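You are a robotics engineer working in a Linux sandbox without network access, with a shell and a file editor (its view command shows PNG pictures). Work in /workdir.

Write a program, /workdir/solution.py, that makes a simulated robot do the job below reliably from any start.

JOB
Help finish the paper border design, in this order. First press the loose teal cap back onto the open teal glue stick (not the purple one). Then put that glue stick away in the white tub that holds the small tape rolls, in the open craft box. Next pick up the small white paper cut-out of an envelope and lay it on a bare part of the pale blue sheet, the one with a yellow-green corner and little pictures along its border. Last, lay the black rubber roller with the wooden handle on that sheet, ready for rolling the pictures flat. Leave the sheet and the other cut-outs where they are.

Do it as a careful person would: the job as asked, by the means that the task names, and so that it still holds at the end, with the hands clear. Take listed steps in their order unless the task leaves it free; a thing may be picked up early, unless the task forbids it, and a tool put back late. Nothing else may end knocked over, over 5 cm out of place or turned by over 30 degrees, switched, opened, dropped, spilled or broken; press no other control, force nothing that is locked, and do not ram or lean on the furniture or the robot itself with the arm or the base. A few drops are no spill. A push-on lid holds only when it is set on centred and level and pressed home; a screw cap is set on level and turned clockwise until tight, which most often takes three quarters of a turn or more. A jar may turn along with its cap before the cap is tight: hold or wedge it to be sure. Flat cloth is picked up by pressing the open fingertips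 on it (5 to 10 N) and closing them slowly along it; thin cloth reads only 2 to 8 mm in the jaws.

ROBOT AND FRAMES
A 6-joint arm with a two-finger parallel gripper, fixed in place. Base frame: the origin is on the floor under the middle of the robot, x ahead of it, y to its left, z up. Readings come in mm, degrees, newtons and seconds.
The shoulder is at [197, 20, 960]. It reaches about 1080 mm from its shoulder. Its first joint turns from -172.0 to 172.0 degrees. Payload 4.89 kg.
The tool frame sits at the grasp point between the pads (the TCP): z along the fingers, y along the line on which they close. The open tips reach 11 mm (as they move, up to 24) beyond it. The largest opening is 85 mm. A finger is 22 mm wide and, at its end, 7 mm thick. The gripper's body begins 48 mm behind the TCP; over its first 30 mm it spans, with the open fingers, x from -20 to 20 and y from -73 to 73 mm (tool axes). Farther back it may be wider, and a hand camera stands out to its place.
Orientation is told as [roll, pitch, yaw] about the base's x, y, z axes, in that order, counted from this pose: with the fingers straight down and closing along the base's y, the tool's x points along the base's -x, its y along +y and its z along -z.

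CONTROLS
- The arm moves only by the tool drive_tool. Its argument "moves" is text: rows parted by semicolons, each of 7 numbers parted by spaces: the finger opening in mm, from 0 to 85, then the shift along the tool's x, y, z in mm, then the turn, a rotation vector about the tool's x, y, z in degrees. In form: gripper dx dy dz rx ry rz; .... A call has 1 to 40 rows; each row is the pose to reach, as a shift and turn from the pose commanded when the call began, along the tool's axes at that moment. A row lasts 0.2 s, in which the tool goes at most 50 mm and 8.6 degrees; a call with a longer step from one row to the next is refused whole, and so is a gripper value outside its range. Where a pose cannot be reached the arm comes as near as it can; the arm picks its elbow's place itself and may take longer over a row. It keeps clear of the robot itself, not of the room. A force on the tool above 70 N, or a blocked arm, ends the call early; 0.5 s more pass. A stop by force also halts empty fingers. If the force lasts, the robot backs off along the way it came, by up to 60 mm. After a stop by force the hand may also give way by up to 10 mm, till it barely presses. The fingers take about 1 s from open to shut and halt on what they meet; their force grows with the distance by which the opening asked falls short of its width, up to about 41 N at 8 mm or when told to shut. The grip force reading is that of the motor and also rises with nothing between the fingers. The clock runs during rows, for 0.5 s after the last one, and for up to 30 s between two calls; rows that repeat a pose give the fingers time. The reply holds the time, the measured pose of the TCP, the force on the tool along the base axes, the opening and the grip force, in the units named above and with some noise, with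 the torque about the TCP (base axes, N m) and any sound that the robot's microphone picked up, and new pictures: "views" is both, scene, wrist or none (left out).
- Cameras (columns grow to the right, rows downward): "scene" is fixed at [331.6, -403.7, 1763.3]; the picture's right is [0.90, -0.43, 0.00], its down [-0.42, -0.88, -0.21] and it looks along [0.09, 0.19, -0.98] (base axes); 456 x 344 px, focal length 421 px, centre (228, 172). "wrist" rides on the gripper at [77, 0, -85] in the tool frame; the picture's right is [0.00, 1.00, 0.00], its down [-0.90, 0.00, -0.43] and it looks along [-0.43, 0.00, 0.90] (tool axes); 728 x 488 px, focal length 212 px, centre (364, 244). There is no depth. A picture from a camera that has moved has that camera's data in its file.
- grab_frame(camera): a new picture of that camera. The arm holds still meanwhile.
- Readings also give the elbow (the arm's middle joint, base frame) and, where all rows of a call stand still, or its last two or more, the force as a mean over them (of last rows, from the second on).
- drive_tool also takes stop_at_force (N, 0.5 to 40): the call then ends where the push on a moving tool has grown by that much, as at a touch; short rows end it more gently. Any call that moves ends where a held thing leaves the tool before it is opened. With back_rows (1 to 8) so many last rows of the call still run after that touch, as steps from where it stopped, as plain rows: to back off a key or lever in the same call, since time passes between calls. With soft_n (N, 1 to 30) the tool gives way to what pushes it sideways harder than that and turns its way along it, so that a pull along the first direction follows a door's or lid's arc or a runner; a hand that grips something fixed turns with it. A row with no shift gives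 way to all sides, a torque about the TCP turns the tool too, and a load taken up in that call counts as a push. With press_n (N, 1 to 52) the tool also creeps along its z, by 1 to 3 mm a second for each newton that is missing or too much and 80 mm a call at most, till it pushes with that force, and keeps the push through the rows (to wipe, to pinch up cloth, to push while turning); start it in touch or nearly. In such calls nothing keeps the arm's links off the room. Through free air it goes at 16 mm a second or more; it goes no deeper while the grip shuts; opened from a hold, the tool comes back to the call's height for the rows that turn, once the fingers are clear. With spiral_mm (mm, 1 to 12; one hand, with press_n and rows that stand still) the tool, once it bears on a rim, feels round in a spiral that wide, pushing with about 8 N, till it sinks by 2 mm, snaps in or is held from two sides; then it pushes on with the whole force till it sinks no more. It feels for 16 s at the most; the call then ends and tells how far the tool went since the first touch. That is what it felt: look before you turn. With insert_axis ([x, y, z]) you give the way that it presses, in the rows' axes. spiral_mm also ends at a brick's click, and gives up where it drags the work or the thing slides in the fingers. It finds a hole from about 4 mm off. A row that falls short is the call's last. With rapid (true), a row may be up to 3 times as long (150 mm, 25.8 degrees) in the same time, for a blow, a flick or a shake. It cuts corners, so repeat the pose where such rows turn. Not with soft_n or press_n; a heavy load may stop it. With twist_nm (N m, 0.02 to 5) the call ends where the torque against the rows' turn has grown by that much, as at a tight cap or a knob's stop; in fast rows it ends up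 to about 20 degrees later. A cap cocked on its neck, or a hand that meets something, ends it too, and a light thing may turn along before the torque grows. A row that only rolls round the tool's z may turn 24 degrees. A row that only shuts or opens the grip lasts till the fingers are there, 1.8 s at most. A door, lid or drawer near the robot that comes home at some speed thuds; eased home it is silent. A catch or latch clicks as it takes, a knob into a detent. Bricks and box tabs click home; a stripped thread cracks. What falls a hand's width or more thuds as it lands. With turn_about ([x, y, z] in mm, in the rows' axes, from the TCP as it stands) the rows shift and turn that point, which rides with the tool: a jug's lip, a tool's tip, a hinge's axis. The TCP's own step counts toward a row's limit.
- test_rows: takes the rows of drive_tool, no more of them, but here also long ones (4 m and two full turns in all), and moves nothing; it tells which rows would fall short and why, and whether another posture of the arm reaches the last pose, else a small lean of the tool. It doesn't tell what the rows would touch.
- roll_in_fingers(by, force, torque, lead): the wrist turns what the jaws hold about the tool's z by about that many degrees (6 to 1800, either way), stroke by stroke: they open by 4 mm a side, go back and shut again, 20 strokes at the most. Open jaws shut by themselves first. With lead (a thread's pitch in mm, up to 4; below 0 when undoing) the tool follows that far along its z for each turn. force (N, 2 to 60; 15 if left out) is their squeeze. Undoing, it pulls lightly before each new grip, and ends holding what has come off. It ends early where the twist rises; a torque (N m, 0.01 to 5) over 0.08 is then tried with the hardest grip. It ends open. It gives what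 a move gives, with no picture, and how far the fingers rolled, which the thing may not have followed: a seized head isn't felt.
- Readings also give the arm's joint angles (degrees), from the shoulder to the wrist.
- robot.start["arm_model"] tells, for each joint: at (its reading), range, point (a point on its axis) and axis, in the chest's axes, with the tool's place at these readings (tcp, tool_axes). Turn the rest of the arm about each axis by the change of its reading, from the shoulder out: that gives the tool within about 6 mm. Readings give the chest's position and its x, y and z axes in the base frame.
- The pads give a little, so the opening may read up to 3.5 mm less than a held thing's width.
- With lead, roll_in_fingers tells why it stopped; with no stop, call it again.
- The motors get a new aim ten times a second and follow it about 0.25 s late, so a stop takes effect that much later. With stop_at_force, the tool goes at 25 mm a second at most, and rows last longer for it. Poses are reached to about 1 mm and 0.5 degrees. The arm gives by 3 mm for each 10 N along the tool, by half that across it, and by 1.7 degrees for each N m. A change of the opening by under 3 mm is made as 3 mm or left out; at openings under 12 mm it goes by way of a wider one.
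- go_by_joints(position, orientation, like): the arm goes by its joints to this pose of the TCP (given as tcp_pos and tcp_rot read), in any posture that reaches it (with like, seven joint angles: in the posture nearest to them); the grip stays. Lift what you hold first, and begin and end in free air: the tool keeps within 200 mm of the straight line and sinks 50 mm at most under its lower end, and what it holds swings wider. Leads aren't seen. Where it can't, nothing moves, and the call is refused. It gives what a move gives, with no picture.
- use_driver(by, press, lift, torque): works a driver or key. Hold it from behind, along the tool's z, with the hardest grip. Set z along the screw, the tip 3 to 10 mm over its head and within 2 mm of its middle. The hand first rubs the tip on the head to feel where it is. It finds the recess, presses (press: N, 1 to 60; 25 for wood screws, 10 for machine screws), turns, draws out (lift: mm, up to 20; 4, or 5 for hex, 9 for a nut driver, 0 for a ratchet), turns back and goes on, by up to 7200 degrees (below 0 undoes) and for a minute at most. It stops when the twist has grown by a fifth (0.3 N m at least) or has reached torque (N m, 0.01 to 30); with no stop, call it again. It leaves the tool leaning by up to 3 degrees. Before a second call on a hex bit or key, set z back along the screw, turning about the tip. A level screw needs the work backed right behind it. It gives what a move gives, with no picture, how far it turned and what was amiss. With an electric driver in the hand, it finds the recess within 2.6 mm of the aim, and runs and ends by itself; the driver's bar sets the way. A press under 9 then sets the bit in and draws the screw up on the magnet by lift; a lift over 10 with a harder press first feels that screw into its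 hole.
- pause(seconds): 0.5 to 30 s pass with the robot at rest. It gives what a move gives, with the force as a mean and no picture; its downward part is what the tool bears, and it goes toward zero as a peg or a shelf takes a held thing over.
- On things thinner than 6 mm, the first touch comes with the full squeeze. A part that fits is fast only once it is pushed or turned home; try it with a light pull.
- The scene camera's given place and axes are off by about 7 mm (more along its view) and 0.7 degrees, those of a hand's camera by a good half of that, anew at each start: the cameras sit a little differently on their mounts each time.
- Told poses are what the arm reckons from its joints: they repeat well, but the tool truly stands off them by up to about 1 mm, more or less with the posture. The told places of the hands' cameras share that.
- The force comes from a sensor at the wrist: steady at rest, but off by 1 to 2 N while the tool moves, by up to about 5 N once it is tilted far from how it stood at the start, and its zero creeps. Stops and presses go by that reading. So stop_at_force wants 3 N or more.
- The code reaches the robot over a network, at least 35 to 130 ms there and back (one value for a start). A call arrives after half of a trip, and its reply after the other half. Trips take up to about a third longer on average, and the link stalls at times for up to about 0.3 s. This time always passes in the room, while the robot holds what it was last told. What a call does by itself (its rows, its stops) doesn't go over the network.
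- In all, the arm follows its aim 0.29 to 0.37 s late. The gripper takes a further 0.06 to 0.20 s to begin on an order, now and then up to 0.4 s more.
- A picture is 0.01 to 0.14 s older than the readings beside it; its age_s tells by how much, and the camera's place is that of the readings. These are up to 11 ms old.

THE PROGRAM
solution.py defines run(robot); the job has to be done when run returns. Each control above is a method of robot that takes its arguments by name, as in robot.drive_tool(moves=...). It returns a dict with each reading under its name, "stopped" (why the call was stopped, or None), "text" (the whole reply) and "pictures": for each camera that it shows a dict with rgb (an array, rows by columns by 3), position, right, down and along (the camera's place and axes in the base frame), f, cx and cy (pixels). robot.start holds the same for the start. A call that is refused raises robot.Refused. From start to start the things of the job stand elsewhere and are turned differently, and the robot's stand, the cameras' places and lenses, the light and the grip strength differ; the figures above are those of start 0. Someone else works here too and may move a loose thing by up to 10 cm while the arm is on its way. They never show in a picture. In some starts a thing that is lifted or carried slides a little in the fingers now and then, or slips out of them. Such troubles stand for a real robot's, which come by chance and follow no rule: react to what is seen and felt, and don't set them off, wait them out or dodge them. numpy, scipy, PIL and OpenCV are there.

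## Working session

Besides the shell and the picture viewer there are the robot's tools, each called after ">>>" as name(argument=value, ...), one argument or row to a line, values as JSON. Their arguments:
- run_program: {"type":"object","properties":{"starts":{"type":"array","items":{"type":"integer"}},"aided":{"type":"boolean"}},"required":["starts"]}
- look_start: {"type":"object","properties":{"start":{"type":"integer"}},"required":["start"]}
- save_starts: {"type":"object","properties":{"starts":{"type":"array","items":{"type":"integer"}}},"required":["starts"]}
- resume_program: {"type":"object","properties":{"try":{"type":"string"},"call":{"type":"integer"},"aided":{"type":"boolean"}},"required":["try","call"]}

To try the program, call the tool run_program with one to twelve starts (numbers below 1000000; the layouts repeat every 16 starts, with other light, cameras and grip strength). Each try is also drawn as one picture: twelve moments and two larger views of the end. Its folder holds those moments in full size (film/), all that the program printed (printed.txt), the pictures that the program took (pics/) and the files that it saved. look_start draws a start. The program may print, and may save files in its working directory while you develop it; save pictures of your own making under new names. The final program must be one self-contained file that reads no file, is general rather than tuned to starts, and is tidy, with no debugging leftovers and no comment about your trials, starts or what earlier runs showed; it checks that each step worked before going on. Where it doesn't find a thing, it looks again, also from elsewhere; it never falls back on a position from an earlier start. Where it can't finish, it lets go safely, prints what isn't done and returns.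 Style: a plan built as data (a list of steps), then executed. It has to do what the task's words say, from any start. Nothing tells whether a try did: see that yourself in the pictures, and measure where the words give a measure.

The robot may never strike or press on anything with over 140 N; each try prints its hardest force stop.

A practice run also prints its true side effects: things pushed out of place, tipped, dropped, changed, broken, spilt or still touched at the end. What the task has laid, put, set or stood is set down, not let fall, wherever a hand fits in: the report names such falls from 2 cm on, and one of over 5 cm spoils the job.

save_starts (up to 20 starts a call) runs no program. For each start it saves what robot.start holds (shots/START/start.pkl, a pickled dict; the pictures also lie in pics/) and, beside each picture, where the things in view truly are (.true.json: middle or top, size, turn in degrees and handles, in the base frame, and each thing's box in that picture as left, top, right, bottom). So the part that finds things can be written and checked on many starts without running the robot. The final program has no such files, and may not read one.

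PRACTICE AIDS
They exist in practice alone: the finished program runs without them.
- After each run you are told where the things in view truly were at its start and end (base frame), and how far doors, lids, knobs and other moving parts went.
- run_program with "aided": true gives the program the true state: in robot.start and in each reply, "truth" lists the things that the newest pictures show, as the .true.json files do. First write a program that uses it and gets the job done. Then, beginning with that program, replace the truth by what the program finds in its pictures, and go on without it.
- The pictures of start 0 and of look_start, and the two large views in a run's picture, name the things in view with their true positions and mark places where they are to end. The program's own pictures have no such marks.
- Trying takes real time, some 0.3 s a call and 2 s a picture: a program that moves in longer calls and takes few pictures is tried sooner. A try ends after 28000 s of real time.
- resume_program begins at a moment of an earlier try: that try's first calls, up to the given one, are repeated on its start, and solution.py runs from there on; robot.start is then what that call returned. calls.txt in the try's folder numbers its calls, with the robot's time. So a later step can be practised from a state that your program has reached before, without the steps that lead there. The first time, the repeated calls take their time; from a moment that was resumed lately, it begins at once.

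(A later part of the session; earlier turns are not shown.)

```bash
cd /workdir; cat src/b_see.py
```

```text
DEBUG=False
# ---------------------------------------------------------------- fitting shapes to pictures

def outline(view, body, count=72):
    """Evenly spaced pixels on the outline of a convex body, and the outward normals there."""
    pixels = view.project(body)
    corners = pixels[cv2.convexHull(pixels.astype(np.float32), returnPoints=False)[:, 0]]
    sides = np.roll(corners, -1, 0) - corners
    lengths = np.linalg.norm(sides, axis=1) + 1e-9
    ends = np.cumsum(lengths)
    along = (np.arange(count) + 0.5) / count * ends[-1]
    side = np.searchsorted(ends, along)
    directions = sides[side] / lengths[side, None]
    return corners[side] + directions * (along - ends[side] + lengths[side])[:, None], directions[:, ::-1] * [1, -1]


def steps_across(views, layer, body, reach, ends_only=False):
    """By how much a layer is higher just inside a body's outline than just outside it, point by point."""
    steps = [np.zeros(0 if views else 1)]
    for view in views:
        pixels, normals = outline(view, body)
        if ends_only:
            pixels, normals = (part[np.abs(normals[:, 1]) > 0.7] for part in (pixels, normals))
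        inside, outside = pick(getattr(view, layer), [pixels - reach * normals, pixels + reach * normals])
        steps.append(inside - outside)
    return np.concatenate(steps)


def contrast(views, layer, body, reach, ends_only=False):
    return float(steps_across(views, layer, body, reach, ends_only).mean())


def outlined(views, rod, reach):
    """The share of a cap's or stick's outline that the pictures show."""
    return float(ramp(steps_across(views, 'tint', rod.body(), reach), 0.02, 0.07).mean())


def climb(score, start, steps, reaches=(3.0, 1.2)):
    """The parameters near `start` with the highest score(parameters, reach), from coarse to fine."""
    best, steps = np.array(start, float), np.array(steps, float)
    for reach in reaches:
        simplex = np.vstack([best, best + np.diag(steps * reach / reaches[0])])
        best = minimize(lambda values: -score(values, reach), best, method='Nelder-Mead',
                        options={'initial_simplex': simplex, 'xatol': 0.03, 'fatol': 1e-4, 'maxfev': 300}).x
    return best


def showing(views, points, most=4):
    """The nearest of the views that show all those points."""
    middle = np.mean(np.atleast_2d(points), 0)
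    views = [view for view in views if view.shows(points).all()]
    return sorted(views, key=lambda view: np.linalg.norm(view.position - middle))[:most]


def silhouette(view, body):
    """Pixels spread over a body's silhouette."""
    pixels = outline(view, body)[0]
    middle = pixels.mean(0)
    return middle + np.multiply.outer(np.linspace(0.25, 0.88, 8), pixels - middle)


def share_within(view, layer, body):
    return float(pick(getattr(view, layer), silhouette(view, body)).mean())


def rectangle(centre, angle, length, width, count=1):
    """Points along the border of a horizontal rectangle, `count` to a side."""
    corners = np.array([[1, 1], [-1, 1], [-1, -1], [1, -1], [1, 1]]) * [length / 2, width / 2]
    border = np.vstack([np.linspace(a, b, count, endpoint=False) for a, b in zip(corners, corners[1:])])
    return centre + border @ [heading(angle), heading(angle + 90)]


def mean_layer(views, layer, points):
    stack = overlay(views, layer, points)
    return np.nansum(stack, 0) / np.maximum(np.isfinite(stack).sum(0), 1)


# ---------------------------------------------------------------- the things

class Rod(namedtuple('Rod', 'centre axis length')):
    """The cap or the glue stick."""

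    @property
    def standing(self):
        return abs(self.axis[2]) > 0.7

    def body(self):
        return cylinder(self.centre - self.axis * self.length / 2, self.axis, self.length, ROD_RADIUS)


Flat = namedtuple('Flat', 'centre angle')


class Tub(namedtuple('Tub', 'centre angle')):
    """`centre` is the middle of its floor."""

    def holds(self, point):
        along, across = np.abs(np.array([heading(self.angle), heading(self.angle + 90)]) @ (point - self.centre))
        return along < TUB_LENGTH / 2 - 8.0 and across < TUB_WIDTH / 2 - 8.0


class Roller(namedtuple('Roller', 'drum angle')):
    """`drum` is the middle of the drum; `angle` is the heading from there to the handle."""

    def spine(self, distance):
        sag = (DRUM_RADIUS - HANDLE_RADIUS) / HANDLE_END
        return self.drum + np.multiply.outer(distance, heading(self.angle) - sag * UP)

    def drum_body(self):
        axle = heading(self.angle + 90)
        return cylinder(self.drum - axle * DRUM_LENGTH / 2, axle, DRUM_LENGTH, DRUM_RADIUS)

    def handle_body(self):
        start, end = self.spine(HANDLE_START), self.spine(HANDLE_END)
        return cylinder(start, (end - start) / np.linalg.norm(end - start), HANDLE_END - HANDLE_START, HANDLE_RADIUS)

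    def footprint(self):
        """Points round the frame and the handle, on the surface that the roller lies on."""
        def part(start, end, width, count):
            middle = at_height(self.spine((start + end) / 2), self.drum[2] - DRUM_RADIUS)
            return rectangle(middle, self.angle, end - start, width, count)

        return np.vstack([part(-DRUM_RADIUS, CROSSBAR, FRAME_WIDTH, 3),
                          part(CROSSBAR, HANDLE_END, 2 * HANDLE_RADIUS, 4)])


def find_rods(views, grid, z, length, least, rises=(0.0,)):
    """Caps, open sticks or capped sticks, by their length; the best fit first.

    They are sought on the plane at z and, free to lean, at about each of the other `rises` above it.
    """
    found = []
    for rise, standing in itertools.product(rises, (True, False)):
        level = z + rise + (length / 2 if standing else ROD_RADIUS)

        def rod(values):
            x, y, angle, up, slope = np.append(values, np.zeros(5 - len(values)))
            axis = UP if standing else np.cos(np.radians(slope)) * heading(angle) + np.sin(np.radians(slope)) * UP
            return Rod(np.array([x, y, level + up]), axis, length)

        likely = blur(mean_layer(views, 'teal', grid.points(level)), 7.0 / grid.step)
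        for cell in peaks(likely, 30.0 / grid.step, 0.06, 3 if rise else 6):
            place = grid.place(cell)
            near = showing(views, at_height(place, level))

            def score(values, reach):
                return np.tanh(steps_across(near, 'tint', rod(values).body(), reach) / 0.15).mean()

            if standing:
                starts = Grid.around(place, 12.0, 6.0).points(0.0).reshape(-1, 3)[:, :2]
            else:
                starts = [[*(place + shift * length * heading(angle)[:2]), angle]
                          for angle in range(0, 180, 15) for shift in (-0.3, -0.15, 0.0, 0.15, 0.3)]
            start = max(starts, key=lambda values: score(values, 4.0))
            if rise:
                start = np.append(start, np.zeros((4 if standing else 5) - len(start)))
            values = climb(score, start, [4.0, 4.0, 8.0, 6.0, 8.0][:len(start)], (4.0, 1.5))
            best = rod(values)
            if near and (not rise or best.body()[:, 2].min() > z + 4.0 or best.axis[2] % 1.0 > 0.15):
                fit = likeness(near, best)
                found.append((fit * (1.0 + score(values, 1.5)) * (0.95 if rise else 1.0), fit, best))
    if DEBUG: print([(round(float(m),2),round(float(f),2),r.centre.round().tolist(),r.axis.round(2).tolist()) for m,f,r in sorted(found,key=lambda e:-e[0])[:4]])
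    return [rod for _, fit, rod in sorted(found, key=lambda entry: -entry[0]) if fit > least]


def likeness(views, rod):
    """From 0 to 1: the rod's outline is there, it is teal, and its top is white only if it is the open stick."""
    body = rod.body()

    def most(layer):
        return max(share_within(view, layer, body) for view in views)

    fit = outlined(views, rod, 1.5)
    if rod.length == CAP_HEIGHT:
        colour = max(ramp(most('aqua'), 0.05, 0.2), rod.standing * hollowness(views, rod), 0.3)
        return float(fit * ramp(most('deep'), 0.3, 0.7) * colour)
    if rod.standing:
        top = circle(rod.centre + rod.length / 2 * UP, 5.0)[None]
        if rod.length == STICK_HEIGHT:
            fit *= np.median([view.sample(view.white, top).mean() for view in views]) ** 2
        else:
            fit *= max(view.sample(view.teal, top).mean() for view in views)
    return float(fit * ramp(most('teal'), 0.03, 0.15))


def hollowness(views, cap):
    """From 0 to 1: the top of a standing cap shows a teal rim round a darker inside."""
    inside, rim = (circle(cap.centre + cap.length / 2 * UP, radius)[None] for radius in (6.0, ROD_RADIUS - 0.6))
    return max(ramp(np.median(view.sample(view.light, rim)) - np.median(view.sample(view.light, inside)), 0.15, 0.45)
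               * ramp(np.median(view.sample(view.coolness, rim)), 0.0, 0.08) for view in views)


def turned_right_way(views, rod):
    """The rod with its axis toward the end that belongs on top: the stick's white neck, or the cap's closed end."""
    def neck(axis):
        return sum(view.sample(view.white, circle(rod.centre + (rod.length / 2 - 8.0) * axis, 4.0, axis)[None]).mean()
                   for view in views)

    def closed(axis):
        end = rod.centre + rod.length / 2 * axis
        facing = [axis @ (view.position - end) / np.linalg.norm(view.position - end) for view in views]
        view = views[np.argmax(facing)]
        green = view.channels[1]
        darkest = np.percentile(view.sample(green, [circle(end, radius, axis) for radius in (3.0, 6.0, 9.0)]), 15)
        return darkest / np.percentile(pick(green, silhouette(view, rod.body())), 90) if max(facing) > 0.15 else 0.55

    if rod.length == CAPPED_HEIGHT or rod.length == STICK_HEIGHT and rod.standing:
        return rod
    if DEBUG: print('   ends',[round(float((closed if rod.length == CAP_HEIGHT else neck)(a)),2) for a in (rod.axis,-rod.axis)])
    return rod._replace(axis=max((rod.axis, -rod.axis), key=closed if rod.length == CAP_HEIGHT else neck))


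def centre_of_neck(view, guess):
    """The middle of the rings that the open stick's top shows from above; None if there are none."""
    turn = np.radians(np.arange(0, 360, 6))
    spokes = np.stack([np.cos(turn), np.sin(turn), 0 * turn], -1) * np.arange(6.0, 14.5, 0.5)[:, None, None]

    def profile(place):
        return view.sample(view.blue, at_height(place, guess[2]) + spokes)

    def symmetry(place, _reach=None):
        return float((np.diff(profile(place).mean(1)) ** 2).sum())

    start = max(Grid.around(guess, 8.0, 1.0).points(0.0).reshape(-1, 3)[:, :2], key=symmetry)
    place = climb(lambda values, reach: 100 * symmetry(values), start, [0.5, 0.5], (1.0,))
    slopes = np.diff(profile(place), axis=0)
    round_enough = symmetry(place) > 0.55 * (slopes ** 2).mean(1).sum()
    white = np.median(view.sample(view.pallor, at_height(place, guess[2]) + 0.5 * spokes))
    return at_height(place, guess[2]) if round_enough and 0.75 < white < 1.15 else None


def find_rings(views, grid, z, layer, sign, least, count):
    """Middles of tape rolls: rings on which sign * layer is higher than inside and outside them."""
    plan = blur(sign * mean_layer(views, layer, grid.points(z + ROLL_TOP)), 1.0 / grid.step)
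    spokes = []
    for angle in range(0, 360, 15):
        inner, ring, outer = (ndimage.shift(plan, -radius / grid.step * heading(angle)[:2], order=1, mode='nearest')
                              for radius in (ROLL_RADIUS - 12, ROLL_RADIUS - 3, ROLL_RADIUS + 4))
        spokes.append(ring - np.maximum(inner, outer))
    score = blur(np.sort(spokes, 0)[4:14].mean(0), 1.0 / grid.step)
    return [at_height(grid.place(cell), z + ROLL_TOP) for cell in peaks(score, 36.0 / grid.step, least, count)]


def find_tub(views, near, z):
    """The tub round the tape rolls that lie near that point, or None."""
    rings = find_rings(views, Grid.around(near, 100.0, 1.0), z, 'light', -1.0, 0.03, 5)
    if not rings:
        return None
    grid = Grid.around(rings[0], 130.0, 1.0)
    plan = blur(mean_layer(views, 'light', grid.points(z + TUB_RIM)), 0.7)

    def rims(centres, angle):
        outer, rim, inner = (rectangle(np.zeros(3), angle, TUB_LENGTH - less, TUB_WIDTH - less, 14)
                             for less in (-4.0, 3.0, 10.0))
        outer, rim, inner = (grid.read(plan, centres[:, None] + border) for border in (outer, rim, inner))
        return (np.tanh((rim - inner) / 0.15) + np.tanh((rim - outer) / 0.15)).mean(1)

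    play = np.array([TUB_LENGTH, TUB_WIDTH]) / 2 - ROLL_RADIUS + 1.0
    offsets = Grid(-play, play, 1.5).points(0.0).reshape(-1, 3)[:, :2]
    starts = []
    for angle in np.arange(0.0, 180.0, 2.0):
        centres = rings[0] + offsets @ [heading(angle), heading(angle + 90)]
        starts.append([*centres[rims(centres, angle).argmax(), :2], angle])

    def score(values, _reach=None):
        return rims(at_height(values, 0.0)[None], values[2])[0]

    values = climb(score, max(starts, key=score), [1.0, 1.0, 1.0], (1.0,))
    if DEBUG: print('   rim',score(values))
    return Tub(at_height(values, z + TUB_FLOOR), values[2]) if score(values) > 0.35 else None


def find_envelope(views, grid, z, on_table=True):
    """A white rectangle of the envelope's size with a red seal in its middle, or None."""
    points = grid.points(z + 0.5)
    redness = -ranked(overlay(views, 'coolness', points), 0.25, -1.0)
    band = disc(14.0 / grid.step)
    cv2.circle(band, (len(band) // 2,) * 2, int(round(7.0 / grid.step)), 0, -1)
    seal = blur(redness, 1.5 / grid.step) - cv2.dilate(blur(np.abs(redness), 1.5 / grid.step), band)
    best, best_fit = None, 0.0
    for cell in peaks(seal, 12.0 / grid.step, 0.02, 8):
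        dot = at_height(grid.place(cell), z + 0.5)
        near = showing(views, dot, 3)

        def border(values, less=0.0):
            return rectangle(at_height(values, dot[2]), values[2], ENVELOPE_LENGTH - less, ENVELOPE_WIDTH - less, 8)

        def score(values, reach):
            return contrast(near, 'blue', border(values), reach)

        values = max(([*dot[:2], angle] for angle in range(0, 180, 6)), key=lambda start: score(start, 2.0))
        if on_table:
            values = climb(score, values, [1.5, 1.5, 4.0], (2.0, 1.2))
        paper = np.abs(grid.read(redness, border(values, 10.0))).max() < 0.16
        inside, outside = (mean_layer(near or views, 'blue', border(values, less)[None]) for less in (7.0, -7.0))
        edge = np.percentile(inside - outside, 25) - 0.05 if on_table else 1.0
        if DEBUG and paper: print('    env',dot.round(),round(float(seal[cell]),2),round(float(edge),2),round(apart(values,dot),1))
        if near and paper and apart(values, dot) < 4.0 and seal[cell] * edge > best_fit:
            best, best_fit = Flat(at_height(values, z), values[2]), seal[cell] * edge
    return best


def find_roller(views, grid, z, allowed=True):
    """A black drum with a wire frame and a wooden handle on one side, or None."""
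    level = z + DRUM_RADIUS
    black = ranked(overlay(views, 'black', grid.points(level)), 0.3, 0.0)
    likely = blur(black, 10.0 / grid.step) - 0.8 * blur(black, 35.0 / grid.step)
    best, best_fit = None, 0.03
    for cell in peaks(likely * allowed, 35.0 / grid.step, 0.15, 8):
        place = at_height(grid.place(cell), level)
        near = showing(views, place, 3)

        def roller(values):
            return Roller(at_height(values, level), values[2])

        def frame(values):
            """How much the shiny crossbar stands out, lighter or darker than its surroundings."""
            across = np.outer(np.linspace(-30.0, 30.0, 15), heading(values[2] + 90))
            lines = roller(values).spine(CROSSBAR + np.array([-5.0, 0.0, 5.0]))[:, None] + across
            marks = []
            for view in near:
                before, wire, after = np.stack([view.sample(layer, lines) for layer in (view.blue, view.unred)], 1)
                marks.append(np.percentile(wire - np.maximum(before, after), 30, axis=1).max())
            return float(np.mean(marks))

        def drum(values, reach):
            return contrast(near, 'unred', roller(values).drum_body(), reach)

        def whole(values, reach):
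            handle, seen = roller(values).handle_body(), showing(near, roller(values).spine(HANDLE_START + 25.0))
            on_table = 2 * contrast(seen, 'coolness', handle, reach) + 0.5 * contrast(seen, 'blue', handle, reach)
            return drum(values, reach) + max(frame(values) + on_table, -contrast(seen, 'pallor', handle, reach))

        if not near:
            continue
        start = max(([*place[:2], angle] for angle in range(0, 180, 10)), key=lambda values: drum(values, 4.0))
        start = climb(drum, start, [5.0, 5.0, 8.0], (5.0, 2.0))
        starts = [start + [*heading(start[2])[:2] * shift, turn] for turn in (0, 180) for shift in (-8, -4, 0, 4, 8)]
        values = climb(whole, max(starts, key=lambda values: whole(values, 2.5)), [2.0, 2.0, 4.0], (2.5, 1.5))
        core = rectangle(at_height(values, level), values[2], 12.0, 44.0, 5)
        seen = showing(near, roller(values).spine(HANDLE_START + 25.0))
        mark = max(frame(values), -contrast(seen, 'pallor', roller(values).handle_body(), 2.5) - 0.1)
        fit = mark * max(drum(values, 2.5), 0.0) * mean_layer(near, 'dark', core[None]).mean() * 4
        if DEBUG: print('    rol',values.round(),round(frame(values),2),round(drum(values,2.5),2),round(float(fit),3))
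        if fit > best_fit:
            best, best_fit = roller(values), fit
    return best


def find_edge(view, point, normal):
    """A point and the outward heading of the table's edge near a guess of them; None if it is not seen."""
    along, across = np.arange(-70.0, 71.0, 4.0), np.arange(-16.0, 16.1, 0.5)
    points = point + along[:, None, None] * heading(normal + 90) + across[:, None] * heading(normal)
    red, _, blue = (view.sample(channel, points) for channel in view.channels)
    drop = -np.gradient(blur(red - blue, 1.0), axis=1)
    clean = view.shows(points).all(1) & (drop.max(1) > 0.5 * np.median(drop.max(1)))
    along, offset = along[clean], across[drop.argmax(1)][clean]
    if len(along) < 12:
        return None
    line = least_squares(lambda v: v[0] + v[1] * along - offset, [np.median(offset), 0.0], loss='cauchy', f_scale=0.7)
    if np.median(np.abs(line.fun)) > 1.0:
        return None
    return Flat(point + line.x[0] * heading(normal), normal - np.degrees(np.arctan(line.x[1])))


def settle_rod(views, rod, ends_only=False):
    """The standing rod near a guess whose outline fits the pictures best."""
    def moved(values):
        return rod._replace(centre=at_height(values, rod.centre[2]))

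    return moved(climb(lambda values, reach: contrast(views, 'unred', moved(values).body(), reach, ends_only),
                       rod.centre[:2], [2.0, 2.0], (3.0, 1.2)))


def end_offsets(view, body):
    """By how many pixels the two ends of a held thing lie lower in the picture than those of `body`."""
    pixels, normals = outline(view, body, 160)
    shifts = np.arange(-16.0, 16.1, 0.25)
    offsets = []
    for end in (normals[:, 1] < -0.75, normals[:, 1] > 0.75):
        places = pixels[end] + shifts[:, None, None] * [0.0, 1.0]
        inside, outside = (np.array([pick(channel, places + side * normals[end]) for channel in view.channels])
                           for side in (-1.2, 1.2))
        was_teal = (pick(view.coolness, places - 3.0 * normals[end]) > -0.02).mean(1)
        offsets.append(shifts[(np.linalg.norm(outside - inside, axis=0).mean(1) * was_teal).argmax()])
    return np.array(offsets)


# ---------------------------------------------------------------- the table

def largest_part(mask):
    labels, count = ndimage.label(mask)
    return labels == 1 + np.argmax(ndimage.sum_labels(mask, labels, np.arange(1, max(count, 1) + 1)))


class Table(namedtuple('Table', 'edge depth sides')):
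    """`edge` is a point of the edge that faces the robot, with its outward heading."""

    def beyond(self, points):
        """How far points lie outside that edge."""
        return (np.asarray(points) - self.edge.centre)[..., :2] @ heading(self.edge.angle)[:2]

    def inside(self, points):
        """How far points lie from the nearest of the table's edges."""
        across, beyond = (points - self.edge.centre) @ heading(self.edge.angle + 90), self.beyond(points)
        return np.minimum.reduce([-beyond, beyond + self.depth, across - self.sides[0], self.sides[1] - across])

    def holds(self, points, margin):
        return self.inside(points) > margin


def find_table(views, z):
    grid = Grid.under(views, 2.0)
    warm = ranked(overlay(views, 'warmth', grid.points(z)), 0.4, 0.0) > 0.62
    surface = largest_part(opened(warm, 7))
    places = grid.points(z)[surface & (cv2.erode(np.uint8(surface), disc(1), borderValue=0) == 0)]
    if len(places) < 200:
        raise Trouble('the table is not in view')

    def straight(angle):
        level = places @ heading(angle)
        faces_robot = FIRST_AXIS @ heading(angle)[:2] > level.max() + 100.0
        return faces_robot * np.exp((level - level.max()) / 5.0).sum()

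    angle = max(np.arange(0.0, 360.0, 0.25), key=straight)
    level, across = places @ heading(angle), places @ heading(angle + 90)
    return Table(Flat(at_height(level.max() * heading(angle), z), angle), np.ptp(level), (across.min(), across.max()))


class Chart:
    """What a set of views shows on the table: what lies on it and what stands tall on it."""

    def __init__(self, views, table, z, grid=None):
        self.views, self.table, self.z, self.grid = views, table, z, grid or Grid.under(views, 2.0)
        points = self.grid.points(z)
        self.top, inner = table.holds(points, -6.0), table.holds(points, 8.0)
        # Glare and overexposure only make wood paler, so the least pale view of a spot is the truest.
        self.pallor = ranked(overlay(views, 'pallor', points), 0.0, 2.0)
        unseen = self.pallor > 1.9
        wood = self.pallor < np.percentile(self.pallor[inner & ~unseen], 25) + 0.21
        wood &= ranked(overlay(views, 'black', points), 0.5, 1.0) < 0.5
        wood &= ranked(overlay(views, 'coolness', points), 0.0, 0.0) < -0.05
        scraps = cv2.morphologyEx(np.minimum(self.pallor, 1.0), cv2.MORPH_TOPHAT, disc(20)) > 0.1
        self.clutter = inner & (cv2.morphologyEx(np.uint8(scraps | ~wood), cv2.MORPH_OPEN, np.ones((2, 2))) > 0)

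    def column(self, layer, heights):
        """For each cell, the mean of a layer above it, by the views that see it against the table."""
        means = []
        for height in heights:
            points = self.grid.points(self.z + height)[::2, ::2]
            stack = overlay(self.views, layer, points, 70.0)
            stack[[~self.table.holds(view.locate(view.project(points), self.z), 0.0) for view in self.views]] = np.nan
            means.append(np.nansum(stack, 0) / np.maximum(np.isfinite(stack).sum(0), 1.5))
        return blur(cv2.resize(np.mean(means, 0), self.grid.shape[::-1]), 1.5) * self.top

    @cached_property
    def towers(self):
        """The cup of pens, and anything as large, dark and high."""
        core = cv2.morphologyEx(self.column('deep', (40.0, 65.0, 90.0)), cv2.MORPH_OPEN, disc(11))
        return grown(core > np.clip(0.85 * core.max(), 0.3, 0.55), 6)

    @cached_property
    def tall(self):
        """The towers and the other glue stick."""
        return self.towers | grown(self.column('purple', (20.0, 40.0, 60.0, 80.0)) > 0.5, 3)

    def distance(self, mask):
        """Distance of each cell from a mask; negative inside it."""
        outside, inside = (cv2.distanceTransform(np.uint8(part), cv2.DIST_L2, 5) for part in (~mask, mask))
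        return np.clip(outside - inside, -250.0, 250.0) * self.grid.step

    def covered(self, points, margin):
        """The cells within a margin of the convex hull of some points."""
        hull = cv2.convexHull(np.int32(np.round(self.grid.cell(points)[:, ::-1])))
        mask = cv2.fillConvexPoly(np.zeros(self.grid.shape, np.uint8), hull, 1)
        return grown(mask, margin / self.grid.step)

    def bare_sheet(self):
        """The cells of the bare part of the pale sheet that has a yellow-green corner, or None."""
        points = self.grid.points(self.z)
        detail = []
        for view in self.views:
            plan = view.sample(np.log(view.channels).transpose(1, 2, 0).copy(), points)
            edges = np.abs(blur(plan, 0.8) - blur(plan, 2.5)).max(-1)
            detail.append(np.where(view.shows(points), edges, np.nan))
        plain = ranked(np.array(detail), 0.5, 1.0) < 0.025
        pale = plain & (self.pallor > 0.82) & (self.pallor < 1.25) & self.top
        lime = ranked(overlay(self.views, 'lime', points), 0.5, 0.0) > 0.5
        labels, count = ndimage.label(opened(pale, 9))
        best, best_fit = None, 0.0
        for part in (labels == label for label in range(1, count + 1)):
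            distance = self.distance(part)
            corner = min((lime & (distance < 20.0)).sum(), 150)
            if distance.min() < -45.0 and corner > 30 and -distance.min() * corner > best_fit:
                best, best_fit = part, -distance.min() * corner
        return best
```

```bash
cd /workdir; cat src/c_arm.py src/d_plan.py
```

```text
# ---------------------------------------------------------------- the arm

class Pose(namedtuple('Pose', 'position angles')):
    """A pose of the TCP.  The yaw is not wrapped: it counts how far the wrist has turned."""

    @classmethod
    def placing(cls, offset, target, angles):
        """The pose that puts a point of the tool frame at `target`."""
        return cls(target - tool_axes(angles) @ offset, np.array(angles, float))

    @property
    def axes(self):
        return tool_axes(self.angles)

    def shifted(self, by):
        return Pose(self.position + by, self.angles)

    def outer(self, offsets):
        """Points of the tool frame in the base frame."""
        return self.position + np.asarray(offsets) @ self.axes.T

    def inner(self, points):
        """Points of the base frame in the tool frame."""
        return (points - self.position) @ self.axes


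TIPS = np.array([0.0, 0.0, TIP])


def sideways(direction, dip):
    """Angles at which the fingers point along a heading, `dip` below level, one above the other."""
    return np.array([90.0 - dip, 0.0, direction - 90.0])


def wrist_allows(yaw, point):
    return abs(swing(point) - yaw) <= WRIST_RANGE


class Arm:
    def __init__(self, robot):
        self.robot, self.reply, self.grip = robot, robot.start, WIDE
        self.pose = Pose(np.array(robot.start['tcp_pos'], float), np.array(robot.start['tcp_rot'], float))
        self.earlier = self.pose    # where the hand was a moment before the last move ended
        self.shoulder = robot.start['chest position'][2]
        self.mount = np.zeros(6)
        self.ceiling = max(self.pose.position[2], self.shoulder + 90.0)    # a height at which the way is free
        self.crowded = lambda pose: False    # whether the hand, under that height, would be near something high
        self.heard = ''

    @property
    def opening(self):
        return self.reply['opening']

    def reaches(self, pose):
        fingers = pose.axes[:, 2]
        wrist = pose.position - HAND_LENGTH * fingers
        plane = swing(wrist)
        link = np.cross(fingers, heading(plane + 90))
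        joint = wrist - WRIST_LINK * link / np.linalg.norm(link) - at_height(FIRST_AXIS, self.shoulder)
        return np.hypot(joint @ heading(plane), joint[2]) <= STRETCH

    def upright(self, offset, target, yaw):
        """Like Pose.placing with the fingers down; they lean outward only as far as the reach demands."""
        side = np.radians(outward(target) - yaw)
        for lean in np.arange(0.0, 50.0, 1.0):
            pose = Pose.placing(offset, target, [lean * np.sin(side), -lean * np.cos(side), yaw])
            if self.reaches(pose):
                return pose
        raise Trouble('a place is out of reach')

    def raised(self, pose, z):
        """The pose lifted to at least that height, and drawn in as far as the reach demands."""
        pose = pose.shifted(max(z - pose.position[2], 0.0) * UP)
        for _ in range(60):
            if not self.reaches(pose):
                pose = pose.shifted(-4.0 * heading(outward(pose.position)))
        return pose

    def between(self, poses, step, turn):
        path, last = [], self.pose
        for pose in poses:
            shift, change = pose.position - last.position, pose.angles - last.angles
            count = int(np.ceil(max(np.linalg.norm(shift) / step, np.abs(change).sum() / turn, 1e-6)))
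            path += [Pose(last.position + shift * k / count, last.angles + change * k / count)
                     for k in range(1, count + 1)]
            last = pose
        return path

    def rows(self, path, grip):
        turns = Rotation.from_matrix([self.pose.axes.T @ pose.axes for pose in path]).as_rotvec(degrees=True)
        return '; '.join(' '.join(f'{value:.2f}' for value in (grip, *self.pose.inner(pose.position), *turn))
                         for pose, turn in zip(path, turns))

    def drive(self, moves, **options):
        try:
            self.reply = self.robot.drive_tool(moves=moves, **options)
        except self.robot.Refused as refusal:
            raise Trouble(f'a move was refused: {refusal}') from refusal
        angles = np.array(self.reply['tcp_rot'], float)
        angles[2] = self.pose.angles[2] + wrap(angles[2] - self.pose.angles[2])
        self.pose = Pose(np.array(self.reply['tcp_pos'], float), angles)
        self.heard += str(self.reply.get('heard') or '')
        return self.reply['stopped']

    def follow(self, poses, step=45.0, turn=8.0, grip=None, look=False, **options):
        """Go through poses.  With stop_at_force, tell whether a touch ended the move; other stops are trouble."""
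        self.grip = self.grip if grip is None else grip
        path = self.between(poses, step, turn)
        while path:
            turned = [np.abs(pose.angles - self.pose.angles).sum() for pose in path[:37]]
            count = next((k for k, angle in enumerate(turned) if angle > 120.0), len(turned))
            part, path = path[:count], path[count:]
            if 'press_n' in options:
                part = [Pose(at_height(pose.position, self.pose.position[2]), pose.angles) for pose in part]
            if not path:
                part += part[-1:] * (2 if look else 1)
            views = 'wrist' if look and not path else 'none'
            stop = self.drive(self.rows(part, self.grip), views=views, **options)
            reached = np.argmin([np.linalg.norm(pose.position - self.pose.position) for pose in part])
            self.earlier = part[max(reached - 3, 0)]
            if stop and 'force' in stop and 'stop_at_force' in options:
                return True
            if stop or 'out of reach' in self.reply['text']:
                raise Trouble(f'a move ended early: {stop or "out of reach"}')
            if np.linalg.norm(self.reply['force']) > 15.0:
                raise Trouble('the hand presses on something')
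        return False

    def feel(self, pose, force=4.0, step=5.0):
        """Move slowly; tell whether something was touched on the way."""
        return self.follow([pose], step, stop_at_force=force)

    def jaws(self, *openings, look=False):
        self.grip = openings[-1]
        moves = '; '.join(f'{opening:.1f} 0 0 0 0 0 0' for opening in (*openings, self.grip))
        self.drive(moves, views='wrist' if look else 'none')

    def press(self, force):
        self.drive('; '.join([f'{self.grip:.1f} 0 0 0 0 0 0'] * 5), views='none', press_n=force)

    def lift(self, by, **options):
        self.follow([self.raised(self.pose, self.pose.position[2] + by)], **options)

    def route(self, pose, over):
        """Poses that lead up to the height `over`, across and down to a pose."""
        way = [self.raised(self.pose, over), self.raised(pose, over)]
        path = self.between(way, 22.0, 8.0)
        if over < self.ceiling and any(map(self.crowded, path)):
            return self.route(pose, self.ceiling)
        return (way if all(map(self.reaches, path)) else [self.raised(step, 0.0) for step in path]) + [pose]

    def travel(self, pose, over=None, **options):
        self.follow(self.route(pose, self.ceiling if over is None else over), **options)

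    def can_follow(self, poses):
        path = self.between(poses, 150.0, 40.0)
        path = path[::-(-len(path) // 39)] + path[-1:]
        try:
            return 'short' not in self.robot.test_rows(moves=self.rows(path, self.grip))['text']
        except self.robot.Refused:
            return False

    @property
    def view(self):
        """The picture of the last move."""
        return View(self.reply, self.mount)

    def look(self, target, distance, yaw, over=None, grip=None):
        """A picture from straight above a point, or as nearly so as the reach allows."""
        pose = self.upright(CAMERA + distance * UP, target, yaw)
        if self.crowded(pose):
            pose = self.raised(pose, self.ceiling)
        if over is None and apart(pose.position, self.pose.position) < 130.0:
            over = pose.position[2]
        self.travel(pose, over, grip=grip, look=True)
        return self.view
# ---------------------------------------------------------------- planning

LOW = 30.0                # how high things are carried over the open table
OVERHANG = 18.5           # how far the envelope is slid over the table's edge
FINGER_BACK = 10.0        # how far behind the envelope's middle the sliding fingertips rest


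def survey_points(scene, z, parts):
    """Points spread over the part of the table that the scene picture shows within the arm's reach."""
    rgb = np.asarray(scene['rgb'], np.float32)
    excess = blur(rgb[..., 0] - rgb[..., 2], 1.5)
    warm = largest_part(opened(excess > 0.6 * np.percentile(excess, 97), 4))
    rows, cols = np.nonzero(cv2.fillConvexPoly(np.zeros(warm.shape, np.uint8),
                                               cv2.convexHull(cv2.findNonZero(np.uint8(warm))), 1))
    flat = np.stack([(cols - scene['cx']) / scene['f'], (rows - scene['cy']) / scene['f'], np.ones(len(rows))], 1)
    rays = flat @ np.array([scene[name] for name in ('right', 'down', 'along')])
    places = np.asarray(scene['position']) + rays * (z - scene['position'][2]) / rays[:, 2:]
    offsets = places[:, :2] - FIRST_AXIS
    radius, bearing = np.linalg.norm(offsets, axis=1), np.degrees(np.arctan2(offsets[:, 1], offsets[:, 0]))
    near = (radius > 300.0) & (radius < 950.0) & (np.abs(bearing) < 100.0)
    low, high = np.percentile(bearing[near], [3, 97])
    points = []
    for k, middle in enumerate(np.linspace(low + 6.0, high - 10.0, parts)):
        radii = radius[near][np.argsort(np.abs(bearing[near] - middle))[:1500]]
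        inner = np.percentile(radii, 3) + 70.0
        pair = [at_height(FIRST_AXIS, z) + r * heading(middle) for r in (min(inner, 640.0), 770.0)]
        points += pair[::-1] if k % 2 else pair
    return points


def hand_room(chart, distance, poses, balls=HAND):
    """The least horizontal gap between the hand, at any of some poses, and what a distance map measures from."""
    return min((chart.grid.read(distance, pose.outer(balls[:, :3])) - balls[:, 3]).min() for pose in poses)


class Ground:
    """What a carried thing has to pass over, and what it and the hand have to keep away from."""

    def __init__(self, chart, clutter, bulky, tall):
        self.chart, self.read = chart, chart.grid.read
        self.scraps, self.bulky, self.tall, self.towers = map(chart.distance, (clutter, bulky, tall, chart.towers))

    def room(self, places, angles, load):
        """The least gap from the load and the hand to what is as high as they are, when carried low over places."""
        turned = Pose(np.zeros(3), angles)
        points, balls = turned.outer(load), turned.outer(HAND[:, :3])
        gaps = [self.read(self.tall, places[..., None, :] + points).min(-1)]
        for ball, radius in zip(balls, HAND[:, 3]):
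            over_sticks = ball[2] - radius - points[:, 2].min() + LOW > CAPPED_HEIGHT + TUB_FLOOR
            gaps.append(self.read(self.towers if over_sticks else self.tall, places + ball) - radius)
        return np.min(gaps, 0)

    def tolls(self, places, angles, load, bulky_toll):
        turned = Pose(np.zeros(3), angles)
        points = places[..., None, :] + turned.outer(load)
        scraps, bulky = (self.read(near, points).min(-1) for near in (self.scraps, self.bulky))
        inside, room = self.chart.table.inside(points).min(-1), self.room(places, angles, load)
        awkward = ~wrist_allows(angles[2], places) | (radius_of(places - HAND_LENGTH * turned.axes[:, 2]) > 900.0)
        return (1.0 + 0.3 * ramp(scraps, 10.0, 0.0) + bulky_toll * ramp(bulky, 20.0, 0.0)
                + 20.0 * ramp(inside, 50.0, 0.0) ** 2 + 100.0 * ramp(room, 25.0, 0.0) ** 2
                + 1000.0 * (awkward | (room < 0.0) | (inside < -30.0)))

    def route(self, start, goal, load):
        """Poses from one pose to another that keep a load low and over the open table, where a fall does no harm."""
        step, turn = 12.0, goal.angles[2] - start.angles[2]
        margin = 100.0 + 0.5 * apart(start.position, goal.position)
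        low = np.minimum(start.position, goal.position) - margin
        grid = Grid(start.position - step * np.round((start.position - low) / step),
                    np.maximum(start.position, goal.position) + margin, step)
        turns = np.arange(min(round(turn / 10.0), 0) - 9, max(round(turn / 10.0), 0) + 10) * 10.0
        bulky_toll = 15.0 if self.read(self.bulky, goal.outer(load)).max() > 0.0 else 0.3    # unless it is to go there
        tolls = np.array([self.tolls(grid.points(0.0), start.angles + angle * UP, load, bulky_toll) for angle in turns])
        first, last = ((np.abs(turns - angle).argmin(), *np.round(grid.cell(pose.position)).astype(int))
                       for pose, angle in ((start, 0.0), (goal, turn)))
        goals = np.zeros(tolls.shape, bool)
        goals[last] = True
        cells = cheapest_way(tolls, first, goals)[1]
        rows = smoothed(np.column_stack([grid.place(cells[:, 1:]), turns[cells[:, 0]]]), 3)[1:-1]
        way = [start] + [Pose(at_height(row, 0.0), start.angles + row[2] * UP) for row in rows] + [goal]
        return self.at_carrying_height(way, load)

    def at_carrying_height(self, way, load):
        """The poses set so that the load clears what lies under it; beside tall things it does not sink."""
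        outlines = [pose.outer(load) for pose in way]
        bottoms = np.array([points[:, 2].min() for points in outlines]) - self.chart.z
        heights = [TUB_RIM + 16.0 if self.read(self.bulky, points).min() < 8.0 else LOW for points in outlines]
        crowded = np.array([self.room(pose.position[None], pose.angles, load)[0] < 8.0 for pose in way])
        heights = ndimage.maximum_filter1d(np.maximum(heights, crowded * bottoms[0]), 3)
        return [pose.shifted(by * UP) for pose, by in zip(way, heights - bottoms)]


def smoothed(way, stride):
    """Some rows of a chain of rows, after rounding its corners; both ends stay."""
    way = ndimage.uniform_filter1d(np.pad(way, ((2, 2), (0, 0)), 'edge'), 5, axis=0, mode='nearest')
    return np.vstack([way[:-1:stride], way[-1:]])


def plan_slide(chart, table, envelope, flat, tall):
    """Poses of the shut fingertips that slide the envelope lengthwise partly over the table's edge.

    `flat` and `tall` are distance maps of what the envelope and what the hand have to keep clear of.
    """
    step = 5.0
    foot = envelope.centre - table.beyond(envelope.centre) * heading(table.edge.angle)
    low = np.minimum(envelope.centre, foot) - 150.0
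    low = envelope.centre - step * np.round((envelope.centre - low) / step)
    grid = Grid(low, np.maximum(envelope.centre, foot) + 150.0, step)
    places, start = grid.points(chart.z), tuple(np.round(grid.cell(envelope.centre)).astype(int))
    aim = OVERHANG - ENVELOPE_LENGTH / 2
    beyond = table.beyond(places)

    def hand(centre, lead, yaw):
        return Pose.placing(TIPS, centre - FINGER_BACK * heading(lead), [0.0, 0.0, yaw])

    def toll(lead, yaw):
        border = rectangle(np.zeros(3), lead, ENVELOPE_LENGTH, ENVELOPE_WIDTH, 4)
        gap = chart.grid.read(flat, places[:, :, None] + border).min(-1)
        balls = hand(np.zeros(3), lead, yaw).outer(HAND[:, :3])
        room = (chart.grid.read(tall, places[:, :, None] + balls) - HAND[:, 3]).min(-1)
        return (1.0 + 40.0 * np.exp(-np.maximum(gap, -6.0) / 4.0) + 300.0 * np.exp(-np.maximum(room, -12.0) / 4.0)
                + 1e4 * (beyond > max(aim + step, table.beyond(envelope.centre) + step)))

    best = (np.inf, None)
    for lead, side in itertools.product((envelope.angle, envelope.angle + 180.0), (-90.0, 90.0)):
        turn = wrap(table.edge.angle - lead)
        yaw = swing(foot) + wrap(lead + turn + side - swing(foot)) - turn
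        if abs(turn) > 125.0 or not (wrist_allows(yaw, envelope.centre) and wrist_allows(yaw + turn, foot)):
            continue
        turns = np.linspace(0.0, turn, 2 + int(abs(turn) / 10.0))
        tolls = np.array([toll(lead + angle, yaw + angle) for angle in turns])
        goals = np.zeros(tolls.shape, bool)
        goals[-1] = np.abs(beyond - aim) <= step / 2
        cost, cells = cheapest_way(tolls, (0, *start), goals)
        if cost < best[0]:
            way = np.column_stack([grid.place(cells[:, 1:]), turns[cells[:, 0]]])
            way[-1, :2] += (aim - table.beyond(at_height(way[-1], 0.0))) * heading(table.edge.angle)[:2]
            best = (cost, [hand(at_height(row, chart.z), lead + row[2], yaw + row[2]) for row in smoothed(way, 2)])
    if best[1] is None:
        raise Trouble('there is no way to slide the envelope to the edge')
    return best[1]


def cheapest_way(tolls, start, goals):
    """The cheapest chain of cells (layer, row, column) from `start` to one of the goal cells."""
    index = np.arange(tolls.size, dtype=np.int32).reshape(tolls.shape)
    sources, targets, weights = [], [], []
    for move in (move for move in itertools.product((-1, 0, 1), repeat=3) if move > (0, 0, 0)):
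        here, there = (tuple(slice(max(sign * d, 0), size + min(sign * d, 0)) for d, size in zip(move, tolls.shape))
                       for sign in (-1, 1))
        sources.append(index[here].ravel())
        targets.append(index[there].ravel())
        weights.append(np.linalg.norm(move) * (tolls[here] + tolls[there]).ravel() / 2)
    graph = coo_matrix((np.concatenate(weights), (np.concatenate(sources), np.concatenate(targets))),
                       (tolls.size, tolls.size))
    costs, before = dijkstra(graph.tocsr(), False, index[start], return_predecessors=True)
    ends = index[goals]
    chain = [ends[(costs[ends] + 10.0 * tolls.ravel()[ends]).argmin()]]
    while before[chain[-1]] >= 0:
        chain.append(before[chain[-1]])
    return costs[chain[0]], np.column_stack(np.unravel_index(chain[::-1], tolls.shape))


def roller_places(chart, room, tall):
    """Ways to lay the roller on the bare sheet: the rollers, their footprints and the room round each."""
    cells = chart.grid.points(chart.z + DRUM_RADIUS)[::2, ::2][room[::2, ::2] > 15.0]
    rollers, prints, gaps = [], [], []
    for angle in range(0, 360, 10):
        shape = Roller(np.zeros(3), angle)
        footprints = cells[:, None] + shape.footprint()
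        gap = chart.grid.read(room, footprints).min(1)
        gap = np.minimum(gap, chart.grid.read(tall, cells + shape.spine(HANDLE_START + 13.0)) - 110.0)
        for k in np.argsort(-gap)[:60]:
            rollers.append(Roller(cells[k], angle))
            prints.append(footprints[k])
            gaps.append(gap[k])
    return rollers, np.array(prints), np.array(gaps)


def gaps_beside(prints, gaps, spot):
    """The room round each roller when the envelope lies at that spot."""
    reach = np.hypot(ENVELOPE_LENGTH, ENVELOPE_WIDTH) / 2
    return np.minimum(gaps, np.linalg.norm((prints - spot)[..., :2], axis=-1).min(1) - reach)
```

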